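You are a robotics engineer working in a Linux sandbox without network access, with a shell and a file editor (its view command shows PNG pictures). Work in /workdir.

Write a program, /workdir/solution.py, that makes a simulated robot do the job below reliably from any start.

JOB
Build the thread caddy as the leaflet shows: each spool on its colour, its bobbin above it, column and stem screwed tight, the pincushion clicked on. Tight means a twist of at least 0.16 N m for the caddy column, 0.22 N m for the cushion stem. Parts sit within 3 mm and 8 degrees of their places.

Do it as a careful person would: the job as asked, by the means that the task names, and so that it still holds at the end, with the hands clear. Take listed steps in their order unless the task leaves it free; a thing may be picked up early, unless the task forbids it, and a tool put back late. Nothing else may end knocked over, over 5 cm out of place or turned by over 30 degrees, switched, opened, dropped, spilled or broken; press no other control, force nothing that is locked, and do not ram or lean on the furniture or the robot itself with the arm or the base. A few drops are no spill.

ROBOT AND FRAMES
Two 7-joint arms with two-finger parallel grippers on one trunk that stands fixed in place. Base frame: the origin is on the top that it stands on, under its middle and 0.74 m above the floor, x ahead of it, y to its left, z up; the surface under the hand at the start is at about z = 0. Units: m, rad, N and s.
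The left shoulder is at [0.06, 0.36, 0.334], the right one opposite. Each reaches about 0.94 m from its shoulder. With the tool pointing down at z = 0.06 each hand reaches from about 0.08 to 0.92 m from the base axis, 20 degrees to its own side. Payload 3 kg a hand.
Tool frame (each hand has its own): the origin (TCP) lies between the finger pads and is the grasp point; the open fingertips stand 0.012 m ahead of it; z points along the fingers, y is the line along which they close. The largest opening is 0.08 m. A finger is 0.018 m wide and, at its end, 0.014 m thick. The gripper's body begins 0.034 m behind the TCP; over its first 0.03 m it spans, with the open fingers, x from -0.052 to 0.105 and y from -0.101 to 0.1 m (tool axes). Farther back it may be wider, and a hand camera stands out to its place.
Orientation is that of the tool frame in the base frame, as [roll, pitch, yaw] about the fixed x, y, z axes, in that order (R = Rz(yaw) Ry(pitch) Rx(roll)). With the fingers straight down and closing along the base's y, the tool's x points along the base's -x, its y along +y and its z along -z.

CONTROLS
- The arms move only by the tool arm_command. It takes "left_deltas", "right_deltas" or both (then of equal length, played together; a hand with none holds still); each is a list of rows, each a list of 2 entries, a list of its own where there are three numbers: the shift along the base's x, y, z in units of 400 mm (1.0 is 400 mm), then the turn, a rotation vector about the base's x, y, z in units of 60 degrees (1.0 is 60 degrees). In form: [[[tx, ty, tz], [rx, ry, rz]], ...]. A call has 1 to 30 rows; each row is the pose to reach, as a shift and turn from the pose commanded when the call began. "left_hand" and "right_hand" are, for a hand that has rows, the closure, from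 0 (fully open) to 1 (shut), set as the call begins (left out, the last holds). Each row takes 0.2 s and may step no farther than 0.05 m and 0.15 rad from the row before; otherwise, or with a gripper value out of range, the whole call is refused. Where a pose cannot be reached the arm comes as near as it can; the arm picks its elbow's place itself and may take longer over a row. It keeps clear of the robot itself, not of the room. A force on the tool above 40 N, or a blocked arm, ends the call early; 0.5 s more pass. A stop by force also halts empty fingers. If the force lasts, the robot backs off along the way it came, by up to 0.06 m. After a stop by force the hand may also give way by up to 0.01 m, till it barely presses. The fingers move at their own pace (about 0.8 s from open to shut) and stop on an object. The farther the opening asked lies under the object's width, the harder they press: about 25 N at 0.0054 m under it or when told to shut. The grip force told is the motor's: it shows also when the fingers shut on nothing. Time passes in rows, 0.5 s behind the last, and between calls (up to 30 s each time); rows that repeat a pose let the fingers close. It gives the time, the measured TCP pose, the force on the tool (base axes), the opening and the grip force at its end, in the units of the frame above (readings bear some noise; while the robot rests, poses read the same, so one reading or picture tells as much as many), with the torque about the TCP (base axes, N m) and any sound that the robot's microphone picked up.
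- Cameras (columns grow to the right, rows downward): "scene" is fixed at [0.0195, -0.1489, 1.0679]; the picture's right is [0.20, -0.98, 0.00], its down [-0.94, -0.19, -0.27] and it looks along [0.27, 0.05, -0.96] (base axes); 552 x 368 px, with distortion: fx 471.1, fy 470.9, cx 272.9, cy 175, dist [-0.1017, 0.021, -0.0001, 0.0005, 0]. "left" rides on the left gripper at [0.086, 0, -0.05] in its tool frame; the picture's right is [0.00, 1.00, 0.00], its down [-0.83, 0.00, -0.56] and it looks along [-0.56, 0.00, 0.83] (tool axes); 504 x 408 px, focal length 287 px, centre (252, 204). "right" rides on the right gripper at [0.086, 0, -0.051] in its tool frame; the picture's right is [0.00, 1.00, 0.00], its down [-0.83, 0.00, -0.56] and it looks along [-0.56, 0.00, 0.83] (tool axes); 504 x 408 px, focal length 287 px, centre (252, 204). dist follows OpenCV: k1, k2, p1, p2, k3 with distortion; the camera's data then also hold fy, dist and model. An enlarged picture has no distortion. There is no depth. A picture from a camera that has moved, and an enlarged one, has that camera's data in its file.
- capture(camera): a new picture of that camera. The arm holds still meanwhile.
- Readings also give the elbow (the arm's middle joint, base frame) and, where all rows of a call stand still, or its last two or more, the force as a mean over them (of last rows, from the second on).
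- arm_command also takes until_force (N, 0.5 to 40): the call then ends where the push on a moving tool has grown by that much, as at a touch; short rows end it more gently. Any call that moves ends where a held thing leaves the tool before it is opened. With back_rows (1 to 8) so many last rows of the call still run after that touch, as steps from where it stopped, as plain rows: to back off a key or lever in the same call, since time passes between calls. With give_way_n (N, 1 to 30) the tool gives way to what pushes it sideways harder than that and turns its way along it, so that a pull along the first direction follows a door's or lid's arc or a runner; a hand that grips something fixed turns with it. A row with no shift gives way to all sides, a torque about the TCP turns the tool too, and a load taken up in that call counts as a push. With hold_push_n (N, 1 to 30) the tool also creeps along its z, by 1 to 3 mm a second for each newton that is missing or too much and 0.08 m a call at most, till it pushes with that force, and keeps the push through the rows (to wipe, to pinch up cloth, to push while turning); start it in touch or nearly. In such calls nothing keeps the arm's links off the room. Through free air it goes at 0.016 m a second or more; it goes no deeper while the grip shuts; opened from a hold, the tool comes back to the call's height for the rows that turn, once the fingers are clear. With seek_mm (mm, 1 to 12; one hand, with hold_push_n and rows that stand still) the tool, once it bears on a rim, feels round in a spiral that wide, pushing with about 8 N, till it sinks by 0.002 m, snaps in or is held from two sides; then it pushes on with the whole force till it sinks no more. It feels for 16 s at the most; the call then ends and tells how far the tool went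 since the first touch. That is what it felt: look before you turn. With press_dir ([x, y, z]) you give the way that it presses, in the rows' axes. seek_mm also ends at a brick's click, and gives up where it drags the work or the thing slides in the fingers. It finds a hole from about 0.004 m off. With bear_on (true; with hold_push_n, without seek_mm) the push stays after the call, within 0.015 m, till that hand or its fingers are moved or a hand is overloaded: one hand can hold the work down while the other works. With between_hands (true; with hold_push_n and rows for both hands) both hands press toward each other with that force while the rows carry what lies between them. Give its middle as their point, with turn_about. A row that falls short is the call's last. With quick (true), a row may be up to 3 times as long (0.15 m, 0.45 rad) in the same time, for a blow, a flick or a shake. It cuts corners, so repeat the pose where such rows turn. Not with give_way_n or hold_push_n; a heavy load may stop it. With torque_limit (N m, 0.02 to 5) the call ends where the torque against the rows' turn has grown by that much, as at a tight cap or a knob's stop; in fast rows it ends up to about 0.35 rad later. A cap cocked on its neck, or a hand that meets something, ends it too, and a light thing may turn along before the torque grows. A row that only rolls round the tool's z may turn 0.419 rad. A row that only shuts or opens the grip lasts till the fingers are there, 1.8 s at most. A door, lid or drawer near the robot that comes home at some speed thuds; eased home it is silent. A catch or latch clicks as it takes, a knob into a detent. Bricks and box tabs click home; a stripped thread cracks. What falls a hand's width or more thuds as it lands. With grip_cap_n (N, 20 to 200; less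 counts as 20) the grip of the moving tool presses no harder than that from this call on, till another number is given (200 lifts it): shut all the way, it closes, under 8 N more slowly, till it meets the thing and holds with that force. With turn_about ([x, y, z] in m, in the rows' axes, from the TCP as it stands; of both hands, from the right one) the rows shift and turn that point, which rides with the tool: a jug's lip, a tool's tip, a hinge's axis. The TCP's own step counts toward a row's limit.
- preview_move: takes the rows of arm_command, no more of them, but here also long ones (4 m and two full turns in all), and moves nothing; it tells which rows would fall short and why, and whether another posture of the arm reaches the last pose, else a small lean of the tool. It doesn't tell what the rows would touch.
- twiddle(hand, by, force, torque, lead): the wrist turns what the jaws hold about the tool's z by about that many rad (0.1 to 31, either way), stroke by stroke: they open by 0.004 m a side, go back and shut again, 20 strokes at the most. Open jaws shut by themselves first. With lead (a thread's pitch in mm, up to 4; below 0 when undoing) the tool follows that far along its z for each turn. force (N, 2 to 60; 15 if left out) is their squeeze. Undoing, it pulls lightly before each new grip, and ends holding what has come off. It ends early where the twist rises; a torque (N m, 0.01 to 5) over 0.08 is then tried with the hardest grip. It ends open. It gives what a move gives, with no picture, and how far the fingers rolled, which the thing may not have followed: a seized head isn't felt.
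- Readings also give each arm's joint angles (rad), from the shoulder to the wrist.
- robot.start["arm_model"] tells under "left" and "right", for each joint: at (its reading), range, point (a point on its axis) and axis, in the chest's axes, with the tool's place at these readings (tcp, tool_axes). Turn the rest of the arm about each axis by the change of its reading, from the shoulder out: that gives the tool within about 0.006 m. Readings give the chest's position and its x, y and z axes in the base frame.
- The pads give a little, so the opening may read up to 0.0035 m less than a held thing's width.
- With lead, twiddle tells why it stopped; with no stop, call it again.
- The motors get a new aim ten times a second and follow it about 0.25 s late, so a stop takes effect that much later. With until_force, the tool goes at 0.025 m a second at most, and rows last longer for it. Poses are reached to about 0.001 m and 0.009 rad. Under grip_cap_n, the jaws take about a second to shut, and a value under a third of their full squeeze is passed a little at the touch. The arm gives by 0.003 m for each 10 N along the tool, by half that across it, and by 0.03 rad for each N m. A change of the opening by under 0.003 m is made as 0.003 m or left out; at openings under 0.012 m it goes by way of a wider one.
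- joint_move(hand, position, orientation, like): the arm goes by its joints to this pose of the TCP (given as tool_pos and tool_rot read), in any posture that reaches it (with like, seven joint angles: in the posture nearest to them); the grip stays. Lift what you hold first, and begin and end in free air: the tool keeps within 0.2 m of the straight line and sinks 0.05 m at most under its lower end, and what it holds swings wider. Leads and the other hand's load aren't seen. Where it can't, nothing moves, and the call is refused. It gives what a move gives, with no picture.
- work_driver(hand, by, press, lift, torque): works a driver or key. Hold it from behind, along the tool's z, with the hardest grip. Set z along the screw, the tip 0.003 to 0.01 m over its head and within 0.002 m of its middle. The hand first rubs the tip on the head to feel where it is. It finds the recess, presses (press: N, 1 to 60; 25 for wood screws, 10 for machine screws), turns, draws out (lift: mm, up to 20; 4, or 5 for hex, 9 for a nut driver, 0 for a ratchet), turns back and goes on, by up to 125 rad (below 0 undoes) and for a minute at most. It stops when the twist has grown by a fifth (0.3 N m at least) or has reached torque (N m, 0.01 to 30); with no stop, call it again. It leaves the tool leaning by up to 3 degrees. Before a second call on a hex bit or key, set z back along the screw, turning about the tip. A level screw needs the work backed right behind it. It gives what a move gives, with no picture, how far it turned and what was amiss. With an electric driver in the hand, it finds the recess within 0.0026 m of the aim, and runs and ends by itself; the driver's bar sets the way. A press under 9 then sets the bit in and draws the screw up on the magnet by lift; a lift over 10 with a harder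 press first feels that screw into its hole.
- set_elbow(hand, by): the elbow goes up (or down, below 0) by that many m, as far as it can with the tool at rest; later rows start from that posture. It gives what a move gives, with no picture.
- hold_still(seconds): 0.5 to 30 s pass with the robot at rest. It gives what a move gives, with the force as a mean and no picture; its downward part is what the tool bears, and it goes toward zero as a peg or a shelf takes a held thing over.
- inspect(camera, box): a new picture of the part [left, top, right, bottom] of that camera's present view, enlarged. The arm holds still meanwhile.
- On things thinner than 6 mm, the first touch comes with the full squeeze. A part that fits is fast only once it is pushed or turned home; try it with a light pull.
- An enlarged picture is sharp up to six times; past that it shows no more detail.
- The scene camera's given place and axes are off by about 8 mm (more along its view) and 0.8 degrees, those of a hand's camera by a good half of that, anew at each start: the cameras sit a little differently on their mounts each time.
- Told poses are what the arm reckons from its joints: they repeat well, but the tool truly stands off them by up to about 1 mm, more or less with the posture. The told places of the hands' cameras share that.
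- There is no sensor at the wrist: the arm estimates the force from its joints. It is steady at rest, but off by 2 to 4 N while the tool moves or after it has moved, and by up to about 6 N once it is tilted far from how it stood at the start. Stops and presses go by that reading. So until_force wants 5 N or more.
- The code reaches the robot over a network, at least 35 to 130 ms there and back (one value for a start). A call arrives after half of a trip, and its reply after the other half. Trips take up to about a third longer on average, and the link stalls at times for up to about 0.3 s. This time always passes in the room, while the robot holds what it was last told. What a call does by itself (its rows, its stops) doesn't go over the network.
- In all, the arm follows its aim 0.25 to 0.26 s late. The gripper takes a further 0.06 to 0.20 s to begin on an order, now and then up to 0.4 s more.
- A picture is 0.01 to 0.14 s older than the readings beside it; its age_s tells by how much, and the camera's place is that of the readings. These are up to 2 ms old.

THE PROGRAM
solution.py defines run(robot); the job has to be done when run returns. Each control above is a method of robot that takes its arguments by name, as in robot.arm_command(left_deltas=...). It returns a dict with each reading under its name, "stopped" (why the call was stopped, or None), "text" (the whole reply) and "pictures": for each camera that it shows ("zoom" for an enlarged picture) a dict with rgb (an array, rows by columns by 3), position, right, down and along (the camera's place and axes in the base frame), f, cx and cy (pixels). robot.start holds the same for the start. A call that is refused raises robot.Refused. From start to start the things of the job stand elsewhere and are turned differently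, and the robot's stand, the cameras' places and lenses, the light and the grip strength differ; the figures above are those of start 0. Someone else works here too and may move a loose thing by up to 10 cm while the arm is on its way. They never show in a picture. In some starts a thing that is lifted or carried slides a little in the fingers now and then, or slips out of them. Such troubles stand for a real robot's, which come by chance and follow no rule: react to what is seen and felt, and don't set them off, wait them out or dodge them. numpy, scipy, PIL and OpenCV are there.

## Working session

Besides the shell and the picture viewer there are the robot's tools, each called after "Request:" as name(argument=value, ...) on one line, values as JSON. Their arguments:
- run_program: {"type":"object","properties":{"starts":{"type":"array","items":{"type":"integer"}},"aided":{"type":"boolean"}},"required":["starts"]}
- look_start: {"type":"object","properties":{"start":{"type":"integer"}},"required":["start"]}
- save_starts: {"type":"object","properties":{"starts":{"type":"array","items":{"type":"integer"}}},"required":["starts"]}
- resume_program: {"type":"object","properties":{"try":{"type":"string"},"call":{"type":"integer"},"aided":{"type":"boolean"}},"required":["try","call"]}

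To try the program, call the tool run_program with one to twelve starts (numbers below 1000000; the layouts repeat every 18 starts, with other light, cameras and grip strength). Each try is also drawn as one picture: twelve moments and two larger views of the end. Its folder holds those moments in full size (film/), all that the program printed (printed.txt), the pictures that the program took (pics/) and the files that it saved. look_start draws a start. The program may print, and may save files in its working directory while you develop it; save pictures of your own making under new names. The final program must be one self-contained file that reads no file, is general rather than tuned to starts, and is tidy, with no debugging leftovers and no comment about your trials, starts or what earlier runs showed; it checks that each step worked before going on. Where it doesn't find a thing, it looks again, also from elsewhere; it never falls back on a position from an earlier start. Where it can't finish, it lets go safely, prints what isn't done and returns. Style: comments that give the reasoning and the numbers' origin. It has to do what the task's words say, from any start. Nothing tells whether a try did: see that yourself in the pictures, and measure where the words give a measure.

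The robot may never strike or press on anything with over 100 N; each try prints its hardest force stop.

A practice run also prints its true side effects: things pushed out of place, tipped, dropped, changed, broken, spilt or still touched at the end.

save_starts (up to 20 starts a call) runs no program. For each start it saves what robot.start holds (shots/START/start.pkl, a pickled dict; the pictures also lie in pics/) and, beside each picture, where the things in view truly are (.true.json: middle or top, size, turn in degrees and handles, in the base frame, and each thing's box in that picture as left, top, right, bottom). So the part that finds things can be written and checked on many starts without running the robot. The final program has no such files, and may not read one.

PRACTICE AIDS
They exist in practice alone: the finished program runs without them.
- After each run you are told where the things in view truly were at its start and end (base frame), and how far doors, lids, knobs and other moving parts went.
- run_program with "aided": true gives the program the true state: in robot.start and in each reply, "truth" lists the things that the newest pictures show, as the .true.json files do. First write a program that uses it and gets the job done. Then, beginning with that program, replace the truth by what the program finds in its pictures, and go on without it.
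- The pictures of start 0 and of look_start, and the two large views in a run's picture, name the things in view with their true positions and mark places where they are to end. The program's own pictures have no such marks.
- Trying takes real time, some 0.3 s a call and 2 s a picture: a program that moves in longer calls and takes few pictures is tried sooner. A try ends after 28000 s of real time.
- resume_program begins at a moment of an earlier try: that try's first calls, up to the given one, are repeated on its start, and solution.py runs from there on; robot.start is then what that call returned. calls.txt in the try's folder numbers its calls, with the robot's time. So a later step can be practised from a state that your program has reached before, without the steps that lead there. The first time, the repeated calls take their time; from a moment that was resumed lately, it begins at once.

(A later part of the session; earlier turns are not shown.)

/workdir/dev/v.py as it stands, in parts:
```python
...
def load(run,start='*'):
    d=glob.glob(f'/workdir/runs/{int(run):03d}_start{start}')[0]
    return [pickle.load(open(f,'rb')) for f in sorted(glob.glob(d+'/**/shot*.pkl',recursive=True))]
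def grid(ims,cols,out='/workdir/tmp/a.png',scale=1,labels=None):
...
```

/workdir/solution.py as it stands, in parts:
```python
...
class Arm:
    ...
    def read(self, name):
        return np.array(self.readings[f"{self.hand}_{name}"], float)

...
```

```bash
cd /workdir && cat src/60_arm.py src/75_look.py
```

```text
# ---------------------------------------------------------------- moving an arm

CAMERA, CAMERA_AXIS = np.array([0.086, 0, -0.05]), np.array([-0.56, 0, 0.83])  # in tool axes
# High up on its own side, where it is in no picture and in nobody's way. The shoulder
# itself faces the table's middle, so that its wide housing stands across the way there.
PARKED = np.array([0.65, -0.2, -1.55, 1.0, -0.2, 2.1, -0.8])
HAND_KEEPS, LINK_KEEPS = 0.017, 0.008  # the robot stops about this far short of itself
ELBOW_PLAY = 0.02  # elbow and forearm are squarer than balls, and in rows the arm picks its elbow's place itself
TOUCH = 7  # N; the force reading is off by up to 4 N while the arm moves


class Space:
    """What an arm has to keep clear of: the things on the table, and the robot with its other arm."""

    def __init__(self, arm, other_posture=PARKED, but=None):
        self.chain, self.things = arm.chain, arm.scene.balls(but)
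        pedestals = [PEDESTAL + np.r_[a.chain.shoulder[:2], 0, 0] for a in (arm, arm.other)]
        hand = [*arm.other.chain.pose(other_posture)((0.02, 0, -0.07)), 0.115]
        self.robot = np.vstack([*pedestals, arm.other.chain.balls(other_posture), hand])

    def room(self, q, boxes, floor=-1.0):
        """A posture's least clearances from the things, and from the robot beyond what it keeps anyway."""
        tool, links = self.chain.pose(q), self.chain.balls(q)
        padded = np.vstack([links[7:-3] + (0, 0, 0, ELBOW_PLAY), links[-3:]])
        things = min(clearance(tool, boxes, self.things, floor), gap_between(padded, self.things),
                     (padded[:, 2] - padded[:, 3]).min())
        robot = min(clearance(tool, boxes, np.vstack([self.robot, links[:7]])) - HAND_KEEPS,
                    gap_between(links[7:], self.robot) - LINK_KEEPS)
        return np.array([things, robot])


class Arm:
    def __init__(self, robot, hand, readings, scene):
        self.robot, self.hand, self.readings, self.scene = robot, hand, readings, scene
        self.chain = Chain(robot.start, hand)
        self.other = None
        self.mount = np.zeros(6)
        self.first_tool = self.tool
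        self.load = self.hold = None  # the held part, and its pose in tool axes
        self.aim = self.tool  # the pose last commanded, from which rows count
        self.shunned = []  # tool poses that it set out for without success
        self.heard = ""  # the sounds since it last gripped something

    def call(self, control, **arguments):
        try:
            reply = getattr(self.robot, control)(**arguments)
        except self.robot.Refused as refusal:
            raise Setback(f"{control} was refused: {refusal}") from None
        self.readings.update(reply)
        self.heard += reply["text"].partition("heard:")[2]
        return reply

    def read(self, name):
        return np.array(self.readings[f"{self.hand}_{name}"], float)

    @property
    def tool(self):
        return Pose(self.read("tool_pos"), Rotation.from_euler("xyz", self.read("tool_rot")).as_matrix())

    @property
    def q(self):
        return self.read("joint angles")

    @property
    def gap(self):
        return float(self.read("finger_gap"))

    @property
    def carried(self):
        """The load where it is now, as a list of one or none."""
        return [self.load.at(self.tool * self.hold)] if self.load else []

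    def boxes(self):
        """The hand and its load."""
        boxes = hand_boxes(self.gap)
        return boxes if self.load is None else np.vstack([boxes, load_box(self.load, self.hold)])

    def check_grip(self):
        if self.load and self.gap < 0.4 * GRIPS[self.load.kind][1]:
            part, self.load = self.load, None
            raise Setback(f"the {part.name} is not in the fingers")

    # ---- short, straight moves

    def deltas(self, poses):
        return {f"{self.hand}_deltas": [[((pose.p - self.aim.p) / 0.4).tolist(),
                                         (rotvec(pose.R @ self.aim.R.T) / (np.pi / 3)).tolist()] for pose in poses]}

    def rows(self, poses, **options):
        """Goes through the poses in one call. Tells whether it reached the last."""
        stopped = self.call("arm_command", **self.deltas(poses), **options)["stopped"]
        reached = not stopped and norm(poses[-1].p - self.tool.p) < 4 * MM
        self.aim = poses[-1] if reached else self.tool
        return reached

    def line(self, pose, step=0.025):
        way = self.aim.way_to(pose)
        n = int(np.clip(np.ceil(max(norm(way[:3]) / step, norm(way[3:]) / 0.08)), 1, 30))
        return [self.aim.nudged(k / n * way) for k in range(1, n + 1)]

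    def check_way(self, poses):
        """An arm that can't follow its rows strays from them, which it must not do among the parts."""
        if "fall short" in self.call("preview_move", **self.deltas(poses))["text"]:
            raise Detour(f"the {self.hand} arm would fall short")

    def go(self, poses):
        if not self.rows(poses):
            raise Setback(f"the {self.hand} arm was stopped: {self.readings['stopped'] or 'it fell short'}")

    def move(self, pose):
        self.go(self.line(pose))

    def settle(self, pose):
        """A move ends within a millimetre; the joints' friction decides where. Another try may do better."""
        for _ in range(4):
            self.move(pose)
            if norm((pose.p - self.tool.p)[:2]) < 0.5 * MM:
                break
            self.aim = Pose(0.5 * (self.aim.p + self.tool.p), self.aim.R)

    def feel(self, pose, step=0.005):
        """Goes down toward the pose until it touches something, and gives the height that is
        left. A stop counts as a touch only if a second try gets no farther."""
        for _ in range(4):
            start, before = self.aim, self.tool.p[2]
            if self.rows(self.line(pose, step), until_force=TOUCH):
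                break
            # After a stop the commanded pose lies on the line, as far along as the tool got.
            way = start.way_to(pose)
            self.aim = start.nudged(way * np.clip((self.tool.p[2] - start.p[2]) / min(way[2], -1e-6), 0, 1))
            self.check_grip()
            if before - self.tool.p[2] < 1.5 * MM:
                break
        return self.tool.p[2] - pose.p[2]

    def descend(self, pose):
        """Comes down among the parts by feel, for someone may just have moved one under the hand."""
        if self.feel(pose) > 2.5 * MM:
            raise Setback(f"the {self.hand} hand met something on its way down")

    def press(self, force):
        """Pushes straight down for 2 s; the push stays on."""
        self.call("arm_command", **self.deltas([self.aim] * 10), hold_push_n=force, press_dir=[0, 0, -1])
        self.aim = Pose(at_height(self.aim.p, self.tool.p[2]), self.aim.R)

    def rise(self):
        """Straight up, until the hand and its load are clear of everything or the arm is at its end."""
        boxes, things = self.boxes(), self.scene.balls()
        poses = [self.aim.shifted(rise * Z) for rise in np.arange(0, 0.25, 0.01)]
        free = next((p for p in poses if clearance(p, boxes, things, self.scene.safe_level) > 0.014), poses[-1])
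        if free is not poses[0]:
            self.rows(self.line(free, 0.025))

    def set_gap(self, gap):
        self.rows([self.aim], **{f"{self.hand}_hand": float(np.clip(1 - gap / 0.08, 0, 1))})

    # ---- long moves

    def free_route(self, goal):
        """A way through joint space: the direct one, else a higher one, else a roundabout one."""
        space, boxes, start = Space(self, self.other.q), self.boxes(), self.q

        def room(q):
            return space.room(q, boxes, self.scene.safe_level)

        def free(*route):
            return all(np.all(room(q) > margin) for q in divide(route, 0.04))

        # The ends may be tight, but the way between them is no tighter, and it never touches.
        margin = np.clip(np.minimum(room(start), room(goal)) - 2 * MM, (1 * MM, -1), (0.018, 0.01))
        if free(start, goal):
            return [start, goal]
        for rise in (0.04, 0.08, 0.14, 0.22):
            ends = [self.chain.follow(q, self.chain.pose(q).shifted(rise * Z)) for q in (start, goal)]
            route = [start, *(q for q in ends if q is not None), goal]
            if free(*route):
                return route
        route = roundabout(start, goal, free, self.chain.low + 0.1, self.chain.high - 0.1)
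        if route is None:
            raise Detour(f"no free way for the {self.hand} arm")
        return route

    def travel(self, goal):
        """Goes to a posture by a way that is clear of everything known, in hops so short that the
        robot's own path stays close to it. If the arm takes up another posture, the rest is planned anew."""
        self.rise()
        for _ in range(5):
            for q in divide(self.free_route(goal), 0.8):
                self.hop(q)
                if np.abs(self.q - q).max() > 0.3:
                    break
            if norm(q - goal) < 1e-6:
                return
        raise Detour(f"the {self.hand} arm does not keep to its way")

    def hop(self, q):
        pose = self.chain.pose(q)
        try:
            reply = self.call("joint_move", hand=self.hand, position=pose.p.tolist(), like=q.tolist(),
                              orientation=Rotation.from_matrix(pose.R).as_euler("xyz").tolist())
        except Setback:
            # joint_move keeps a hand's width from the robot's own parts; rows may come nearer.
            poses = [self.chain.pose(between) for between in divide([self.q, q], 0.025)]
            for i in range(0, len(poses), 30):
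                self.check_way(poses[i:i + 30])
                self.go(poses[i:i + 30])
            return
        self.aim = self.tool if reply["stopped"] else pose
        if reply["stopped"]:
            raise Setback(f"the {self.hand} arm was stopped: {reply['stopped']}")

    def park(self):
        if np.abs(self.q - PARKED).max() > 0.2:
            self.travel(PARKED)

    # ---- the hand's camera

    def view_from(self, tool):
        """The camera at this tool pose, for telling what it would show; the picture in it is the first one."""
        view = View(self.robot.start["pictures"][self.hand], self.hand, tool, self.gap, np.zeros(6))
        view.told = tool * self.first_tool.inverse() * view.told
        view.set_mount(self.mount)
        return view

    def look(self, points=None):
        """The whole picture, or one enlarged round these points."""
        if points is None:
            picture = self.call("capture", camera=self.hand)["pictures"][self.hand]
        else:
            view = self.view_from(self.tool)
            low, high = (np.clip(end(view.project(points), 0), 0, view.size) for end in (np.min, np.max))
            # Pixels finer than 0.16 mm would only show how the parts differ from their models.
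            least = max(1 / 6, 0.16 * MM / view.pixel_size(points).min())
            half = view.size / 2 * min(1, max(least, *(high - low + 12) / view.size))
            centre = np.clip((low + high) / 2, half, view.size - half)
            box = np.round(np.r_[centre - half, centre + half]).astype(int).tolist()
            picture = self.call("inspect", camera=self.hand, box=box)["pictures"]["zoom"]
        return View(picture, self.hand, self.tool, self.gap, self.mount)


def divide(route, step):
    """Postures along a route, at most `step` rad apart; the light last joint may turn thrice as far."""
    for a, b in zip(route, route[1:]):
        n = int(np.ceil(np.abs((b - a) / [1, 1, 1, 1, 1.5, 1.5, 3]).max() / step - 1e-6))
        yield from (a + (b - a) * k / n for k in range(1, n + 1))


def roundabout(start, goal, free, low, high):
    """Grows random trees of free ways from both ends until they meet, then cuts the corners."""
    dice, trees = np.random.default_rng(0), ([[start]], [[goal]])
    for k in range(2000):
        tree, facing = trees[k % 2], trees[1 - k % 2]
        way = tree[dice.integers(len(tree))]
        way = [*way, np.clip(way[-1] + 0.25 * dice.normal(size=7), low, high)]
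        if free(*way[-2:]):
            tree.append(way)
            rest = min(facing, key=lambda other: norm(other[-1] - way[-1]))
            if free(way[-1], rest[-1]):
                route = way + rest[::-1] if tree is trees[0] else rest + way[::-1]
                kept = [0]
                while kept[-1] < len(route) - 1:
                    ahead = range(len(route) - 1, kept[-1] + 1, -1)
                    kept.append(next((i for i in ahead if free(route[kept[-1]], route[i])), kept[-1] + 1))
                return [route[i] for i in kept]
    return None


def load_box(part, hold):
    points = hold(part.skin)
    return np.array([[points.min(0), points.max(0)]])


# ---------------------------------------------------------------- close looks

FINE = 0.4 * MM  # half the width of an edge in an enlarged picture
SEEN = 0.45  # agreement; from close by, a part that is there has 0.6 or more, a chance likeness up to 0.3


def measure_level(view, part, expected, reach, spread, others):
    """Where a part is that can only have slid and turned on its support."""
    turning = part.keyed or expected.lies
    angles = np.arange(-0.26, 0.27, 0.02) if turning else [0]
    guesses = [expected.nudged(np.r_[0, 0, 0, 0, 0, angle]) for angle in angles]
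    return measure(view, part, expected, guesses, lattice(reach, FINE * X, FINE * Y),
                   [reach, reach, spread, 0, 0, 0.2 * turning], others)


def measure_again(view, part, expected, reach, spread, others):
    pose = measure_level(view, part, expected, reach, spread, others)
    if agreement(view, part, pose, others) < SEEN:
        raise Setback(f"the {part.name} is not where it was")
    return pose


def recognise(view, part, hunch, others):
    """The pose of a lost part near the hunch, or None. It may be propped on a tray's rim or a neighbour."""
    level = measure_level(view, part, hunch, 8 * MM, 2 * MM, others)
    middle, floor = level(part.middle), hunch(part.skin)[:, 2].min()
    tilted = [Pose(middle, spin(toward(a), tilt) @ level.R) * Pose(-part.middle)
              for a in HEADINGS[::3] for tilt in (0.07, 0.14, 0.21, 0.3, 0.4)]
    propped = measure(view, part, level, [resting(part, pose, floor) for pose in tilted],
                      lattice(5 * MM, FINE * X, FINE * Y), [5 * MM] * 3 + [0.2] * 3, others)
    score, pose = max((agreement(view, part, level, others), level),
                      (agreement(view, part, propped, others) - 0.08, propped), key=lambda option: option[0])
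    return pose if score > FOUND else None


def surroundings(part, pose):
    """Points that frame the part with 12 mm to spare."""
    return pose(part.skin + 0.012 * unit(part.skin - part.middle))


def locate(arm, part, reach):
    """Measures a loose part from where the hand stands. If it isn't seen, it counts as lost."""
    view, expected = arm.look(surroundings(part, part.pose)), part.pose
    part.pose = None
    part.pose = measure_again(view, part, expected, reach, 0.5 * MM, arm.scene.near(expected.p))


def measure_hold(arm):
    """How the load sits in the fingers. It can only have slid or swung in the pads' plane;
    a wide search follows if a narrow one leaves doubt."""
    arm.check_grip()
    part, tool, expected = arm.load, arm.tool, arm.tool * arm.hold
    view = arm.look(np.vstack([expected(part.skin), tool(circle(0.02, 0.01))]))
    spread = [3 * MM, 3 * MM if part.keyed else MM, 3 * MM, 0.005, 0.1, 0.1 if part.keyed else 0.005]
    closing, sight = tool.R[:, 1], unit(expected(part.middle) - view.eye)
    sideways = (fit([view], part, expected, spread, axes=tool.R).p - expected.p) @ closing * closing
    for reach, swing in ((0.005, 0.2), (0.014, 0.8)):
        guesses = [tool * Pose(0 * Z, spin(Y, angle)) * arm.hold for angle in np.arange(-swing, swing, 0.02)]
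        shifts = sideways + lattice(reach, FINE * np.cross(sight, closing), 1.5 * MM * sight)
        pose = measure(view, part, expected, guesses, shifts, spread, axes=tool.R)
        if (score := agreement(view, part, pose)) > 0.7:
            break
    if score < SEEN:
        raise Setback(f"the {part.name} is not seen in the fingers")
    arm.hold = tool.inverse() * pose


def tool_for(arm, place):
    """The tool pose that brings the load to the place; only a keyed part takes its turn about its own axis too."""
    now = arm.tool * arm.hold
    axes = place.R if arm.load.keyed else shortest_turn(now.axis, place.axis) @ now.R
    return Pose(place.p, axes) * arm.hold.inverse()


def lookout(arm, start, points, others):
    """The free tool pose nearest to start from which neither the others nor the load hide the points."""
    space = Space(arm)
    shifts = [r * toward(a) + h * Z for r in np.arange(0, 0.11, 0.02) for a in HEADINGS[::3] for h in (0, 0.025, 0.05)]
    for pose in (start.shifted(shift) for shift in sorted(shifts, key=norm)):
        load = [arm.load.at(pose * arm.hold)] if arm.load else []
        if arm.view_from(pose).shows(points, others + load).all():
            q = arm.chain.follow(arm.q, pose)
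            if q is not None and np.all(space.room(q, arm.boxes()) > (6 * MM, 0)):
                return pose
    return start


def measure_anchor(arm, part):
    """Measures the piece of the caddy that the part goes on, round the part's pin. The
    whole assembly can't be mistaken, but its parts have play; so the piece alone has the last word."""
    scene, anchor = arm.scene, part.anchor
    view = arm.look(part.home(np.vstack([circle(0.035, h) for h in (part.pin - 0.04, part.pin + 0.005)])))
    carrier = anchor if anchor.keyed else anchor.anchor
    others = [p for p in scene.near(anchor.pose.p) if not (p.fitted and p.rests_on(carrier))] + arm.carried
    # Its true height is known, but the arm's reckoning of it may be off by some 0.7 mm.
    expected = carrier.pose.shifted(-scene.base.pose.p[2] * Z)
    scene.move_caddy(carrier, measure_again(view, scene.assembly(carrier), expected, 4 * MM, 0.7 * MM, others))
    others = scene.near(anchor.pose.p, anchor) + arm.carried
    spread = [0.5 * MM, 0.5 * MM, 0.3 * MM, 0, 0, 0.01 * anchor.keyed]
    scene.move_caddy(anchor, fit([view], anchor, anchor.pose, spread, others, window=0.6 * MM))


def top_of(part):
    return part.home(circle(min(part.radius, 0.01), part.length, 8))


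def look_at_pin(arm, part):
    """How the part sits on its pin, or None if it isn't there."""
    home, others = part.home, arm.scene.near(part.home.p, part)
    view = arm.look(surroundings(part, home))
    shifts = lattice(1.3 * MM, FINE * X, FINE * Y)[:, None] + lattice(6 * MM, FINE * Z)
    pose = measure(view, part, home, [home], shifts.reshape(-1, 3),
                   [0.6 * MM, 0.6 * MM, 5 * MM, 0, 0, 0.1 * part.keyed], others)
    return pose if agreement(view, part, pose, others) > SEEN else None


def check_seat(arm, part):
    """Looks whether the part has come to sit on its place; if so, it counts as fitted."""
    arm.move(lookout(arm, arm.aim, top_of(part), arm.scene.near(part.home.p, part)))
    part.pose = look_at_pin(arm, part)
    if part.pose is None or norm(part.pose.p - part.home.p) > 2.5 * MM:
        raise Setback(f"the {part.name} does not sit on its place")
    part.pose, part.fitted = Pose(part.home.p, part.pose.R), True
```

```bash
cd /workdir && cat src/70_plan.py; cat dev/trace.py; cat dev/mk.sh; cat dev/e16.py
```

```text
# ---------------------------------------------------------------- choosing grips

HEADINGS = np.radians(np.arange(0, 360, 10))
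# Tilts of the fingers against the vertical. At the last ones the camera or the hand's back just clears the table.
TILTS = (0, -0.25, 0.25, -0.5, 0.5, -0.7, 0.7, -0.92, 0.92, -1.06, 1.06, 0.56, 0.6, -0.86, -0.96)
STEEPEST = 1.15  # tilted any farther, the hand's body would lie on the table
# Costs: 1 stands for 8 mm of room beside the hand. A transfer under EASY is taken
# as it is, or under RIGHTING if the hand has to tilt by a right angle to stand the part up.
# An approach over WORST is not worth its risk.
EASY, RIGHTING, WORST = 4.0, 5.5, 6.0
ROOMY = 0.07  # free space round a spot in which a leaning hand can work
LOOK_RISE = 0.025  # from this far over its pin a held spool no longer hides the pin's tip
# N m that the wrist has to feel: a quarter more than the task asks, for its estimate is rough.
SCREWS = {"column": 0.20, "stem": 0.28}
FASTENED = (*SCREWS, "cushion")
# The TCP's height on a part, and its width there. The pads reach from 12 mm ahead of
# the TCP to 7 mm behind it. The tier is taken by a peg: the palm does not fit between them.
GRIPS = {"spool": (0.045, 0.029), "bobbin": (0.015, 0.0205), "column": (0.091, 0.031),
         "stem": (0.078, 0.048), "cushion": (0.017, 0.049), "tier": (0.071, 0.005)}


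def opening(part):
    """Open jaws stand this far apart for it: 5 mm of play a side."""
    return GRIPS[part.kind][1] + 0.010


@dataclass
class Approach:
    """A way straight down to a tool pose, from a posture above it."""
    arm: Arm
    tool: Pose
    hold: Pose  # the part in tool axes
    above: np.ndarray
    cost: float
    drop: float = 0.0  # how far over its seat the part is let go


@dataclass
class Transfer:
    """One arm takes a part and puts it on a spot of the table, or else where it belongs."""
    part: Part
    take: Approach
    put: Approach
    spot: Pose = None

    @property
    def cost(self):
        return self.take.cost + self.put.cost


@contextmanager
def supposing(poses):
    """For planning: as if these parts stood at these poses, or (None) were gone."""
    real = {part: part.pose for part in poses}
    for part, pose in poses.items():
        part.pose = pose
    try:
        yield
    finally:
        for part, pose in real.items():
            part.pose = pose


def tops(balls):
    """Only the highest of the balls that stand over each square millimetre."""
    balls = balls[np.argsort(-balls[:, 2])]
    return balls[np.unique(np.round(balls[:, :2] / MM) @ [1, 1e4], return_index=True)[1]]


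def room_above(tool, boxes, balls):
    """The least clearance on the way straight down to a tool pose whose y is level. A ball
    that lies beyond a box in a level or downward direction does so all the way up."""
    down = np.arctan2(-tool.R[2, 0], -tool.R[2, 2])
    angles = np.clip(np.pi / 4 * (np.round(down / (np.pi / 4)) + np.arange(-3, 4)), down - np.pi / 2, down + np.pi / 2)
    directions = np.c_[np.sin(angles), np.cos(angles)]
    ends = dot(np.where(directions > 0, boxes[:, 1:, ::2], boxes[:, :1, ::2]), directions)
    centres = tool.local(balls[:, :3]).T
    beyond = ((directions @ centres[::2])[None] - ends[..., None]).max(1)
    beside = np.maximum(boxes[:, 0, 1:2] - centres[1], centres[1] - boxes[:, 1, 1:2])
    distance = np.sqrt((np.maximum(beyond, 0) ** 2 + np.maximum(beside, 0) ** 2).min(0)) - balls[:, 3]
    return distance.min(initial=AMPLE)


def best_approach(arm, part, options, watched, watch_from, limit):
    """The cheapest of the options (tool pose, hold) to come down to with open jaws, or
    None. Costs are for little room, a tilted hand, a strained arm, likeness to a try that
    failed, and watched points that the camera can't see when it is watch_from higher."""
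    scene, chain, boxes = arm.scene, arm.chain, hand_boxes(opening(part))
    if lowest(options[0][0], HAND_BOXES) < scene.floor(watched.mean(0)) + 3 * MM:
        return None
    space, others = Space(arm, but=part), scene.near(watched[0], part)
    near = space.things[norm((space.things[:, :3] - watched[0])[:, :2]) < 0.25]
    near = tops(near[near[:, 2] + near[:, 3] > lowest(options[0][0], boxes) - 2 * MM])
    rated = []
    for tool, hold in options:
        pitch = np.pi - tool.lean
        cost = 1.25 * pitch ** 2 + 0.25 * (pitch > 0.1) + sum(
            max(0, 2 - 4 * norm(rotvec(tool.R @ t.R.T))) for t in arm.shunned if norm(tool.p - t.p) < 0.03)
        if cost < limit and (room := room_above(tool, boxes, near)) > 2 * MM:
            rated.append((cost + 0.008 / room, tool, hold))
    best = None
    for cost, tool, hold in sorted(rated, key=lambda r: r[0]):
        postures = chain.postures(tool) if cost < limit else np.zeros((0, 7))
        postures = postures[np.argsort(chain.strain(postures))[:32:8]]
        postures = postures[cost + chain.strain(postures) < limit]
        if not len(postures) or clearance(tool, HAND_BOXES, space.robot) < HAND_KEEPS:
            continue
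        eye = tool(CAMERA) + watch_from * Z
        cost += 2 * np.any([o.hides(watched, eye, o.pose, MM) for o in others] or [False], 0).mean()
        loaded = np.vstack([boxes, load_box(part, hold)])
        starts = (tool.shifted(rise * Z) for rise in np.arange(watch_from, 0.3, 0.01) if cost < limit)
        start = next((s for s in starts if clearance(s, loaded, near, scene.safe_level) > 0.018), None)
        for q in postures if start else ():
            room = space.room(q, HAND_BOXES)
            if np.all(room > (2 * MM, 0)) and (above := chain.follow(q, start)) is not None:
                things, robot = np.minimum(room, space.room(above, loaded))
                total = cost + max(chain.strain(q), chain.strain(above)) + 40 * (AMPLE - HAND_KEEPS - robot)
                if things > 2 * MM and robot > 0 and total < limit:
                    best, limit = Approach(arm, tool, hold, above, total), total
                    break
    return best


def grips(part, tilt):
    """Sets of options (tool pose, hold) that close square to the part's axis, each with
    a cost. Within a set the part sits alike in the fingers."""
    def options(pose, attitudes, height, tips, back=0.0):
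        """The TCP is at this height on the part, short of its axis by `back`; the fingertips keep off the floor."""
        tools = [Pose(pose(height * Z) - back * np.sign(pitch) * toward(heading), hand_axes(heading, pitch))
                 for heading, pitch in attitudes if abs(pitch) < STEEPEST]
        tools = [t.shifted(max(0, floor + tips - lowest(t, finger_boxes(0))) * Z) for t in tools]
        return [(tool, tool.inverse() * pose) for tool in tools]

    def sets(pose):
        headings, height = (bearing(pose.axis), bearing(-pose.axis)), GRIPS[part.kind][0]
        attitudes = [(heading, tilt) for heading in HEADINGS] if pose.lean < 0.1 else list(
            zip(headings, (tilt - pose.lean, tilt + pose.lean)))
        if pose.lies:
            # By its head it can be stood up; by its middle or foot it can at least be laid elsewhere.
            places = [min(height, part.length), part.length / 2] + [4 * MM] * (part.kind in SCREWS)
            for heading, place, (cost, tips) in itertools.product(headings, places, ((0, 3), (0.8, 7.5), (2, 11.5))):
                if tips * MM < part.radius:
                    yield cost, options(pose, [(heading, tilt)], place, tips * MM)
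        elif part.kind == "tier":
            for at, attitude in itertools.product(UPPER.values(), attitudes[::3]):
                yield 0, [(t, t.inverse() * pose) for t, _ in options(pose * Pose(at * [1, 1, 0]), [attitude], height, 0)]
        elif part.kind == "bobbin":
            # The pads' edge crosses its axis 3 mm over its underside, or at most 8 mm: the hand stays
            # higher to clear a rim or spools, or a tilted one stops short to keep off a pedestal.
            corner = 0.012 * abs(np.sin(tilt)) - 0.009 * np.cos(tilt)
            for cost, tips, short in ((0, 3, 0), (0.5, 3, 3), (0.8, 5.5, 0), (1.5, 3, 5), (1.8, 5.5, 2.5), (2, 7.5, 0)):
                if abs(tilt) > 0.4 or not short:
                    back = corner + short * MM / np.tan(max(abs(tilt), 0.4))
                    yield cost, options(pose, attitudes, 0, tips * MM, max(back, 0))
        else:
            yield 0, options(pose, attitudes, height, 3 * MM)

    skin, poses = part.pose(part.skin), [part.pose]
    floor = skin[:, 2].min()
    if part.colour:  # spools and bobbins are alike at both ends
        poses.append(part.pose * Pose(part.length * Z, spin(X, np.pi)))
    return [(cost, found) for pose in poses for cost, found in sets(pose)
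            if found and clearance(found[0][0], HAND_BOXES, as_balls(skin)) > MM]


def ways_to_take(arms, part, tilts=TILTS):
    """The best approach of each arm for each way of holding the part, the cheapest first."""
    ways, watched = [], part.pose(circle(part.radius, part.face, 8))
    for arm, tilt in itertools.product(arms, tilts):
        for cost, options in grips(part, tilt):
            if way := best_approach(arm, part, options, watched, 0.05, WORST - cost):
                ways.append(replace(way, cost=way.cost + cost))
    return sorted(ways, key=lambda way: way.cost)


def way_to_put(arm, part, hold, spot=None, limit=WORST):
    """The best approach that brings the part, held like this, home or else to a spot."""
    home, pin = (part.home, part.pin) if spot is None else (spot, 0.02)
    turns = [0] if part.keyed and spot is None else HEADINGS
    if home.lies:  # the turn about the part's axis that brings the hand on top
        turns = [bearing(-home.R[2]) - bearing(hold.R[2])]
    # Where the palm would meet the stem's cap, a spool is let go short of its seat and slides
    # the rest. So is a bobbin, if the fingertips reach past it or the hand would meet the table.
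    best, drops = None, (0, 0.009, 0.018) if part.kind == "spool" and spot is None else (0,)
    if part.kind == "bobbin" and not home.lies:
        least = np.clip(2 * MM - lowest(hold.inverse(), finger_boxes(0)), 0, 0.011)
        drops = (least, 0.02) if spot else (least,)
    for drop in drops:
        options = [(home * Pose(drop * Z, spin(Z, a)) * hold.inverse(), hold) for a in turns]
        tool, bottom = options[0][0], home(part.skin)[:, 2].min()
        if np.pi - tool.lean < STEEPEST and lowest(tool, finger_boxes(0)) > bottom + MM:
            watched = home(circle(4 * MM, pin, 6))
            if way := best_approach(arm, part, options, watched, pin + LOOK_RISE - drop, limit - 100 * drop):
                best = replace(way, cost=way.cost + 100 * drop, drop=drop)
                limit = best.cost
    return best


def in_line(hold):
    """Whether the wrist's roll would turn the held part about its own axis."""
    return hold.axis[2] < -np.cos(0.03) and norm(hold.p[:2]) < 1.8 * MM


def best_transfer(part, takes, spot=None, limit=2 * WORST):
    best = None
    for take in takes:
        if put := take.cost < limit and way_to_put(take.arm, part, take.hold, spot, min(WORST, limit - take.cost)):
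            best = Transfer(part, take, put, spot)
            limit = best.cost
    return best


def free_spots(arms, part, spare=0.025):
    """Places to set a part down, in a tray or on the open table ahead of the base
    and to its right, with this much room all round; those that both arms reach well first."""
    scene = arms[0].scene
    grid = np.array([(x, y, 0) for x in np.arange(-2, 3) * 0.045 for y in np.arange(-2, 3) * 0.045])
    areas = [tray.pose for tray in scene.trays] + [scene.base.pose * Pose((0.2, y, 0)) for y in (0, -0.225)]
    points = np.vstack([area(grid) for area in areas])
    balls = np.vstack([scene.balls(part), Space(arms[0]).robot])
    balls = balls[balls[:, 2] - balls[:, 3] < 0.25]

    def awkward(point):
        room = (norm((balls[:, :3] - point)[:, :2]) - balls[:, 3]).min() - part.radius
        reach = max(abs(norm((point - arm.chain.shoulder)[:2]) - 0.52) for arm in arms)
        return reach + 0.003 / room if room > spare else np.inf

    return [Pose(at_height(p, scene.floor(p))) for p in sorted(points, key=awkward) if awkward(p) < np.inf]


def beds(arms, part):
    """Poses in which a part can be laid down in the open, with room for a leaning hand to stand it up."""
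    rests = fallen(part)
    rests += [rest * Pose(part.length * Z, spin(X, np.pi)) for rest in rests if part.colour]
    return [resting(part, rest.shifted(spot.p), spot.p[2])
            for spot in free_spots(arms, part, ROOMY)[:3] for rest in rests[::4]]


def plan(arms, part):
    """The next transfer toward fitting the part: to its place if that is easy, else
    by way of a better spot, else a neighbour that is in the way goes aside first."""
    best = best_transfer(part, ways_to_take(arms, part, TILTS[:3]), limit=2.0)
    if best:
        return best
    takes = ways_to_take(arms, part)
    best = best_transfer(part, takes)
    if best and best.cost < (RIGHTING if part.pose.lies else EASY):
        return best
    first = righting(arms, part, takes) if part.pose.lies else relay(arms, part, takes, best.cost - 1 if best else np.inf)
    return first or clearing(arms, part, takes[0].cost - 1.5 if takes else WORST) or best


def relay(arms, part, takes, limit):
    """A transfer to a spot from which the part gets home, if both together cost less than the limit."""
    for spot in free_spots(arms, part)[:6]:
        if first := best_transfer(part, takes, spot, limit - 1):
            with supposing({part: spot}):
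                if best_transfer(part, ways_to_take(arms, part, TILTS[:5]), limit=min(WORST, limit - first.cost)):
                    return first
    return None


def righting(arms, part, takes):
    """A transfer that stands a fallen part up, or else lays it where that can be done."""
    def stand_up(ways, limit):
        return next(filter(None, (best_transfer(part, ways, spot, limit) for spot in spots)), None)

    spots = (free_spots(arms, part, ROOMY) or free_spots(arms, part))[:3]
    if transfer := stand_up(takes, RIGHTING):
        return transfer
    for bed in beds(arms, part):
        if transfer := best_transfer(part, takes, bed):
            with supposing({part: bed}):
                if stand_up(ways_to_take(arms, part, TILTS[4:8]), RIGHTING - 0.5):
                    return transfer
    return stand_up(takes, 2 * WORST)


def clearing(arms, part, limit):
    """A transfer that takes a loose neighbour out of the way of an approach cheaper than the limit."""
    loose = [p for p in arms[0].scene.near(part.pose.p, part) if not p.fitted]
    with supposing(dict.fromkeys(loose)):
        takes = ways_to_take(arms, part)
    if not takes or takes[0].cost >= limit:
        return None
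    room = {p: room_above(takes[0].tool, hand_boxes(opening(part)), as_balls(p.pose(p.skin))) for p in loose}
    for neighbour in sorted((p for p in loose if room[p] < 0.008), key=room.get):
        ways = ways_to_take(arms, neighbour)
        for spot in [s for s in free_spots(arms, neighbour) if norm(s.p - part.pose.p) > 0.16][:4]:
            if transfer := best_transfer(neighbour, ways, spot):
                return transfer
    return None


def viewpoint(arm, points, distance, headings, others=()):
    """The easiest posture in which the camera is aimed at the points from this far, past the others; or None."""
    space, options = Space(arm), []
    for heading, pitch in itertools.product(headings, (0, -0.25, 0.25, -0.5)):
        axes = hand_axes(heading, pitch)
        tool = Pose(points.mean(0) - axes @ (CAMERA + distance * CAMERA_AXIS), axes)
        postures = arm.chain.postures(tool)
        if len(postures) and not any(o.hides(points, tool(CAMERA), o.pose, MM).any() for o in others):
            q = postures[arm.chain.strain(postures).argmin()]
            if space.room(q, arm.boxes(), arm.scene.safe_level).min() > 0.02:
                options.append((arm.chain.strain(q) + abs(pitch), q))
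    return min(options, key=lambda o: o[0])[1] if options else None




# ======== dev tracing
import pickle,time,functools,traceback
np.set_printoptions(precision=2,suppress=True,linewidth=200)
T0=time.time(); LOG=open('log.txt','w'); NSHOT=[0]; NCALL=[0]
def log(*a): print(*a,file=LOG,flush=True)
def P(p): return f"[{p.p[0]*1000:.1f} {p.p[1]*1000:.1f} {p.p[2]*1000:.1f} | ax {np.degrees(p.R[0,2]):.1f} {np.degrees(p.R[1,2]):.1f} | yaw {np.degrees(bearing(p.R[:,0])):.1f}]" if p else 'None'
def H(p): return f"[{p.p[0]*1000:.2f} {p.p[1]*1000:.2f} {p.p[2]*1000:.2f} | sw {np.degrees(np.arctan2(p.R[0,2],-p.R[2,2])):.1f} side {np.degrees(np.arcsin(p.R[1,2])):.1f}]"
_call=Arm.call
def call(self,control,**a):
    NCALL[0]+=1
    try: r=_call(self,control,**a)
    except Exception as e: log('  REFUSED',NCALL[0],control,e); raise
    if control=='preview_move':
        if 'short' in r['text']: log('  PREVIEW',r['text'])
    elif control not in('capture','inspect'):
        o={k:v for k,v in a.items() if not k.endswith('deltas') and k not in('hand','position','orientation','like','press_dir')}
        dq=np.abs(self.q-a['like']).max() if 'like' in a else 0
        log(f"  c{NCALL[0]} t{r.get('time',0):.0f} {self.hand[0]} {control[:5]} {o or ''} -> {self.tool.p*1000} gap {self.gap*1000:.1f} F{self.read('ft_force')} g{self.read('grasp_force'):.0f}",f'dq {dq:.2f}' if dq>.15 else '',(r['stopped'] or '')[:150])
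        rest=' '.join(l for l in r['text'].split('\n') if not l.startswith(('left_','right_','chest','time','left joints','right joints','stopped')) and 'head pan' not in l and 'so far' not in l)
        if rest.strip(): log('     TEXT',rest[:300])
    return r
Arm.call=call
_look=Arm.look
def look(self,points=None):
    v=_look(self,points)
    pic=dict(rgb=v.rgb,f=v.f,cx=v.centre[0]+.5,cy=v.centre[1]+.5,position=v.told.p,right=v.told.R[:,0],down=v.told.R[:,1],along=v.told.R[:,2])
    sc=self.scene
    pic.update(cam=self.hand,tag='full' if points is None else 'zoom',read={k:x for k,x in self.readings.items() if k.startswith(('left_','right_'))},mount=self.mount,truth=self.readings.get('truth'),
       scene={p.name:(p.pose.p,p.pose.R,p.fitted) for p in sc.things()},load=self.load and (self.load.name,self.hold.p,self.hold.R))
    pickle.dump(pic,open('shot%03d.pkl'%NSHOT[0],'wb')); log(f'  shot {NSHOT[0]} f {v.f:.0f}'); v.n=NSHOT[0]; NSHOT[0]+=1
    return v
Arm.look=look
def dump_state(job,name='state.pkl'):
    sc=job.scene
    pickle.dump(dict(mounts=[a.mount for a in job.arms],parts={p.name:(p.pose.p,p.pose.R,p.fitted) for p in sc.things()},trays=[(t.pose.p,t.pose.R) for t in sc.trays],fixed=sc.fixed),open(name,'wb'))
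def part_named(job,n): return next(p for p in job.scene.parts if p.name==n)
def wrapped(f,name,after,before=None):
    def g(*a,**k):
        if before: before(*a,**k)
        t=time.process_time()
        try: r=f(*a,**k)
        except Setback as e:
            if not getattr(e,'seen',0): log('  SETBACK in',name,':',e,f'(last agreement {LAST[0]:.2f})'); e.seen=1
            raise
        g.dt=time.process_time()-t
        try: after and after(r,*a,**k)
        except Exception as e: log('trace error',name,repr(e))
        return r
    return g
def traced(cls,name,after=None,before=None):
    if cls is None: globals()[name]=wrapped(globals()[name],name,after,before)
    else: setattr(cls,name,wrapped(getattr(cls,name),name,after,before))
def desc(w): 
    return f"{w.arm.hand[0]} {w.cost:.2f} hd {np.degrees(bearing(-w.tool.R[:,0])):4.0f} p {np.arcsin(-w.tool.R[2,0]):.2f} d{w.drop*1000:.0f}"
LAST=[0]
_agreement=agreement
def agreement(*a,**k): LAST[0]=_agreement(*a,**k); return LAST[0]
traced(None,'locate',lambda r,arm,part,reach: log(f'  LOCATE {LAST[0]:.2f}',part.name,P(part.pose)))
traced(None,'measure_hold',lambda r,arm: log(f'  HOLD {LAST[0]:.2f}',H(arm.hold)))
traced(None,'measure_anchor',lambda r,arm,part: log(f'  ANCHOR {LAST[0]:.2f}',P(part.anchor.pose)))
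MEAS=[None]
traced(None,'measure',lambda r,*a,**k: MEAS.__setitem__(0,r))
traced(None,'check_seat',lambda r,arm,part: log(f'  SEAT {LAST[0]:.2f}',(MEAS[0].p-part.home.p)*1000,P(part.pose)))
traced(None,'plan',lambda r,arms,part: log('  PLAN',part.name,r and (r.part.name,desc(r.take),desc(r.put),P(r.spot)),f'{plan.dt:.1f}s'))
traced(None,'destination',lambda r,*a: log('  DEST',P(r[0]),desc(r[1])))
traced(None,'lookout',lambda r,arm,start,*a: norm(r.p-start.p)>0 and log('  LOOKOUT',(r.p-start.p)*1000))
traced(Arm,'feel',lambda r,*a: log(f'  FEEL left {r*1000:.1f}'))
traced(Job,'fit',None,lambda job,part: (log('==== ',part.name),log(f'  wall {time.time()-T0:.0f} cpu {time.process_time():.0f}')))
traced(Job,'advance')
traced(None,'recognise',lambda r,v,part,h,o: log('  RECOGNISE',part.kind,h(part.middle)*1000,f'lean {np.degrees(h.lean):.0f} ->',r and (r(part.middle)*1000,f'lean {np.degrees(r.lean):.0f} brg {np.degrees(bearing(r.axis)):.0f}','%.2f'%agreement(v,part,r,o)),f'last {LAST[0]:.2f} {recognise.dt:.1f}s'))
traced(None,'look_at_pin',lambda r,arm,part: r is None and log(f'  NOT ON PIN {LAST[0]:.2f}'))
def _stock(r,job,*a):
    for p in job.scene.things():
        if not p.fitted or p.keyed: log('    ',p.name,P(p.pose))
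    log('  MISSING',[p.name for p in job.missing])
traced(Job,'survey',lambda r,job: (dump_state(job),log('MOUNTS',[a.mount*1000 for a in job.arms]),_stock(r,job)))
traced(Job,'recover',_stock,lambda job,w: log('  RECOVER'))


class Proxy:
    def __init__(s,robot,start): s._r=robot; s.start=start
    def __getattr__(s,k): return getattr(s._r,k)
def resumed(robot,st,state):
    job=Job(Proxy(robot,pickle.load(open(f'/workdir/shots/{st}/start.pkl','rb'))))
    job.arms[0].readings.update(robot.start); D=pickle.load(open(state,'rb')); sc=job.scene
    for a,m in zip(job.arms,D['mounts']): a.mount=m; a.aim=a.tool
    for p in (sc.base,*sc.parts):
        if p.name in D['parts']: x,R,p.fitted=D['parts'][p.name]; p.pose=Pose(x,R)
    sc.trays=[Part('tray').at(Pose(*x)) for x in D['trays']]; sc.fixed=D['fixed']; sc.surveyed=True
    return job
#!/bin/bash
cat /workdir/src/[0-8]*.py "$@" > /workdir/solution.py


def run(robot):
    job=Job(robot); L,R=job.arms
    for arm in job.arms: arm.rise()
    for arm,spots in ((L,(((0.42,0.55,0.50),np.pi+0.2,-0.6),((0.45,0.15,0.50),np.pi+0.4,-0.6),((0.40,0.60,0.50),np.pi+1.3,-0.6),((0.15,0.75,0.50),np.pi+1.3,-0.6))),
                      (R,(((0.45,-0.1,0.50),np.pi,-0.6),((0.42,-0.5,0.50),np.pi,-0.6),((0.40,-0.6,0.50),np.pi-1.3,-0.6),((0.15,-0.75,0.50),np.pi-1.5,-0.6)))):
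        for place,heading,pitch in spots:
            q=arm.chain.postures(Pose(place,hand_axes(heading+np.pi,-pitch)))
            if not len(q): print('none',place); continue
            try:
                job.visit(arm,q[arm.chain.strain(q).argmin()]); arm.look()
            except Setback as e: print(place,e)
```

```bash
cd /workdir && dev/mk.sh dev/trace.py dev/e16.py && python -c "import ast;ast.parse(open('solution.py').read())" && ls -d runs/* tries/* 2>/dev/null | tail -8; ls; cat dev/show.py; cat dev/v.py
```

```text
runs/024_start15
runs/024_start9
runs/025_start15
runs/025_start18
runs/025_start20
runs/025_start22
runs/025_start27
runs/025_start31
dev
log.txt
pics
runs
shots
solution.py
src
start0
tmp
from t import *
# python3 show.py RUN START idx,idx,.. [cols] [scale] : pictures with the program's beliefs drawn in
def parts_of(s):
    out=[]
    for n,(p,R,f) in s['scene'].items():
        w=n.split(); out.append(Part(w[-1],w[0] if len(w)>1 else None).at(Pose(p,R)))
    return out
def view_of(s): return mkview(s,s['mount'])
def load1(run,st,i): return pickle.load(open(glob.glob(f'/workdir/runs/{int(run):03d}_start{st}')[0]+'/shot%03d.pkl'%i,'rb'))
if __name__=='__main__':
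    ims=[]; idx=eval(sys.argv[3]); 
    for i in idx:
        s=load1(sys.argv[1],sys.argv[2],i); v=view_of(s); ps=parts_of(s)
        items=[(p,p.pose) for p in ps]
        if s['load']:
            w=s['load'][0].split(); L=Part(w[-1]).at(v.tool*Pose(*s['load'][1:])); items.append((L,L.pose,(255,0,255))); ps.append(L)
        ims.append(v.rgb if len(sys.argv)>6 else draw(v,items,ps))
    grid(ims,int(sys.argv[4]) if len(sys.argv)>4 else 3,scale=float(sys.argv[5]) if len(sys.argv)>5 else 1,labels=list(idx))
import sys,pickle,glob,cv2,numpy as np
def load(run,start='*'):
    d=glob.glob(f'/workdir/runs/{int(run):03d}_start{start}')[0]
    return [pickle.load(open(f,'rb')) for f in sorted(glob.glob(d+'/**/shot*.pkl',recursive=True))]
def grid(ims,cols,out='/workdir/tmp/a.png',scale=1,labels=None):
    h=max(i.shape[0] for i in ims); w=max(i.shape[1] for i in ims)
    rows=(len(ims)+cols-1)//cols
    G=np.zeros((rows*h,cols*w,3),np.uint8)
    for k,i in enumerate(ims):
        i=np.ascontiguousarray(i).copy()
        if labels: cv2.putText(i,str(labels[k]),(4,16),0,0.5,(255,255,0),1,cv2.LINE_AA)
        G[k//cols*h:k//cols*h+i.shape[0],k%cols*w:k%cols*w+i.shape[1]]=i
    if scale!=1: G=cv2.resize(G,None,fx=scale,fy=scale,interpolation=cv2.INTER_AREA if scale<1 else cv2.INTER_CUBIC)
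    cv2.imwrite(out,G[:,:,::-1])
if __name__=='__main__':
    S=load(sys.argv[1]); idx=eval(sys.argv[2]) if len(sys.argv)>2 else range(len(S))
    idx=[i for i in idx if i<len(S)]
    grid([S[i]['rgb'] for i in idx],int(sys.argv[3]) if len(sys.argv)>3 else 3,scale=float(sys.argv[4]) if len(sys.argv)>4 else 1,labels=[f"{i} {S[i]['tag']}" for i in idx])
```

Request:
run_program(starts=[22,1], aided=true)

```text
start 22: the program ran to its end; ended at 40 s after 29 calls; force stops 0; side effects: none; picture: runs/026_start22/film.png
truly, at the start (base frame, m): caddy tier middle [0.385, -0.035, 0.043], turned -84.0 degrees; silk spool middle [0.282, 0.074, 0.029], turned -84.0 degrees; silk bobbin middle [0.194, 0.485, 0.01], turned -88.0 degrees; silk spool middle [0.37, 0.441, 0.029], turned -88.0 degrees; silk bobbin middle [0.281, 0.024, 0.01], turned 1.0 degrees; silk spool middle [0.291, 0.592, 0.029], turned -88.0 degrees; silk spool middle [0.296, 0.436, 0.029], turned -88.0 degrees; silk bobbin middle [0.24, 0.007, 0.01], turned 5.0 degrees; silk spool middle [0.341, 0.083, 0.029], turned -84.0 degrees; silk bobbin middle [0.191, 0.592, 0.01], turned -88.0 degrees; silk spool middle [0.293, 0.514, 0.029], turned -88.0 degrees; silk spool middle [0.24, 0.562, 0.029], turned -88.0 degrees; silk bobbin middle [0.242, 0.413, 0.01], turned 52.0 degrees; silk spool middle [0.243, 0.467, 0.029], turned -88.0 degrees; silk bobbin middle [0.187, 0.538, 0.01], turned -88.0 degrees; caddy column middle [0.369, 0.596, 0.065], turned -88.0 degrees
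truly, at the end (base frame, m): caddy tier middle [0.385, -0.035, 0.043], turned -84.0 degrees; silk spool middle [0.282, 0.074, 0.029], turned -84.0 degrees; silk bobbin middle [0.194, 0.485, 0.01], turned -88.0 degrees; silk spool middle [0.37, 0.441, 0.029], turned -88.0 degrees; silk bobbin middle [0.281, 0.024, 0.01], turned 1.0 degrees; silk spool middle [0.291, 0.592, 0.029], turned -88.0 degrees; silk spool middle [0.296, 0.436, 0.029], turned -88.0 degrees; silk bobbin middle [0.24, 0.007, 0.01], turned 5.0 degrees; silk spool middle [0.341, 0.083, 0.029], turned -84.0 degrees; silk bobbin middle [0.191, 0.592, 0.01], turned -88.0 degrees; silk spool middle [0.293, 0.514, 0.029], turned -88.0 degrees; silk bobbin middle [0.239, -0.041, 0.01], turned -84.0 degrees; silk spool middle [0.24, 0.562, 0.029], turned -88.0 degrees; silk bobbin middle [0.242, 0.413, 0.01], turned 52.0 degrees; silk spool middle [0.243, 0.467, 0.029], turned -88.0 degrees; silk bobbin middle [0.187, 0.538, 0.01], turned -88.0 degrees

start 1: the program ran to its end; ended at 40 s after 29 calls; force stops 0; side effects: none; picture: runs/026_start1/film.png
truly, at the start (base frame, m): caddy tier middle [0.386, -0.203, 0.043], turned -94.0 degrees; silk spool middle [0.305, -0.076, 0.029], turned -94.0 degrees; silk bobbin middle [0.341, 0.274, 0.01], turned -30.0 degrees; silk spool middle [0.458, 0.278, 0.029], turned -94.0 degrees; silk bobbin middle [0.26, -0.099, 0.01], turned 75.0 degrees; silk spool middle [0.394, 0.437, 0.029], turned -94.0 degrees; silk bobbin middle [0.184, -0.278, 0.006], turned 37.0 degrees; silk spool middle [0.383, 0.281, 0.029], turned -94.0 degrees; silk bobbin middle [0.296, -0.155, 0.01], turned -38.0 degrees; silk spool middle [0.365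, -0.079, 0.029], turned -94.0 degrees; silk bobbin middle [0.295, 0.448, 0.01], turned -94.0 degrees; silk spool middle [0.388, 0.359, 0.029], turned -94.0 degrees; silk bobbin middle [0.236, -0.16, 0.01], turned 12.0 degrees; silk spool middle [0.34, 0.413, 0.029], turned -94.0 degrees; silk bobbin middle [0.261, 0.355, 0.01], turned 132.0 degrees; silk spool middle [0.333, 0.318, 0.029], turned -94.0 degrees
truly, at the end (base frame, m): silk bobbin middle [0.341, 0.274, 0.01], turned -30.0 degrees; silk spool middle [0.458, 0.278, 0.029], turned -94.0 degrees; silk spool middle [0.394, 0.437, 0.029], turned -94.0 degrees; silk bobbin middle [0.184, -0.278, 0.006], turned 37.0 degrees; silk spool middle [0.383, 0.281, 0.029], turned -94.0 degrees; silk bobbin middle [0.295, 0.448, 0.01], turned -94.0 degrees; silk spool middle [0.388, 0.359, 0.029], turned -94.0 degrees; silk spool middle [0.34, 0.413, 0.029], turned -94.0 degrees; silk bobbin middle [0.261, 0.355, 0.01], turned 132.0 degrees; silk spool middle [0.333, 0.318, 0.029], turned -94.0 degrees; silk bobbin middle [0.286, 0.395, 0.01], turned -94.0 degrees; caddy column middle [0.472, 0.433, 0.065], turned -94.0 degrees; pincushion middle [0.467, 0.363, 0.021], turned -94.0 degrees
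```

```bash
cd /workdir && cat runs/026_start22/printed.txt; ls runs/026_start22; cd dev && python - <<'E'
from v import *
S=load(26,22)
grid([s['rgb'][::-1,::-1] for s in S],3,labels=list(range(len(S))))
for s in S: print(s['position'],s['along'])
E
```

```text
calls.txt
film
film.png
log.txt
pics
printed.txt
shot000.pkl
shot001.pkl
shot002.pkl
shot003.pkl
shot004.pkl
shot005.pkl
shot006.pkl
shot007.pkl
solution.py
[0.3218 0.5303 0.4934] [ 0.91159588  0.18194413 -0.36863165]
[0.3581 0.111  0.4928] [ 0.85677765  0.36119542 -0.36806239]
[0.3737 0.5036 0.4921] [ 0.24637628  0.89879901 -0.36257286]
[0.1226 0.6543 0.493 ] [ 0.25189011  0.8964449  -0.36460652]
[ 0.3488 -0.1005  0.4935] [ 0.93177655  0.00142249 -0.36302952]
[ 0.3198 -0.5     0.493 ] [ 0.93021655 -0.00239186 -0.36700333]
[ 0.373  -0.5028  0.494 ] [ 0.24933024 -0.89640223 -0.36646621]
[ 0.1431 -0.6487  0.4933] [ 0.06782385 -0.92856906 -0.36491016]
```

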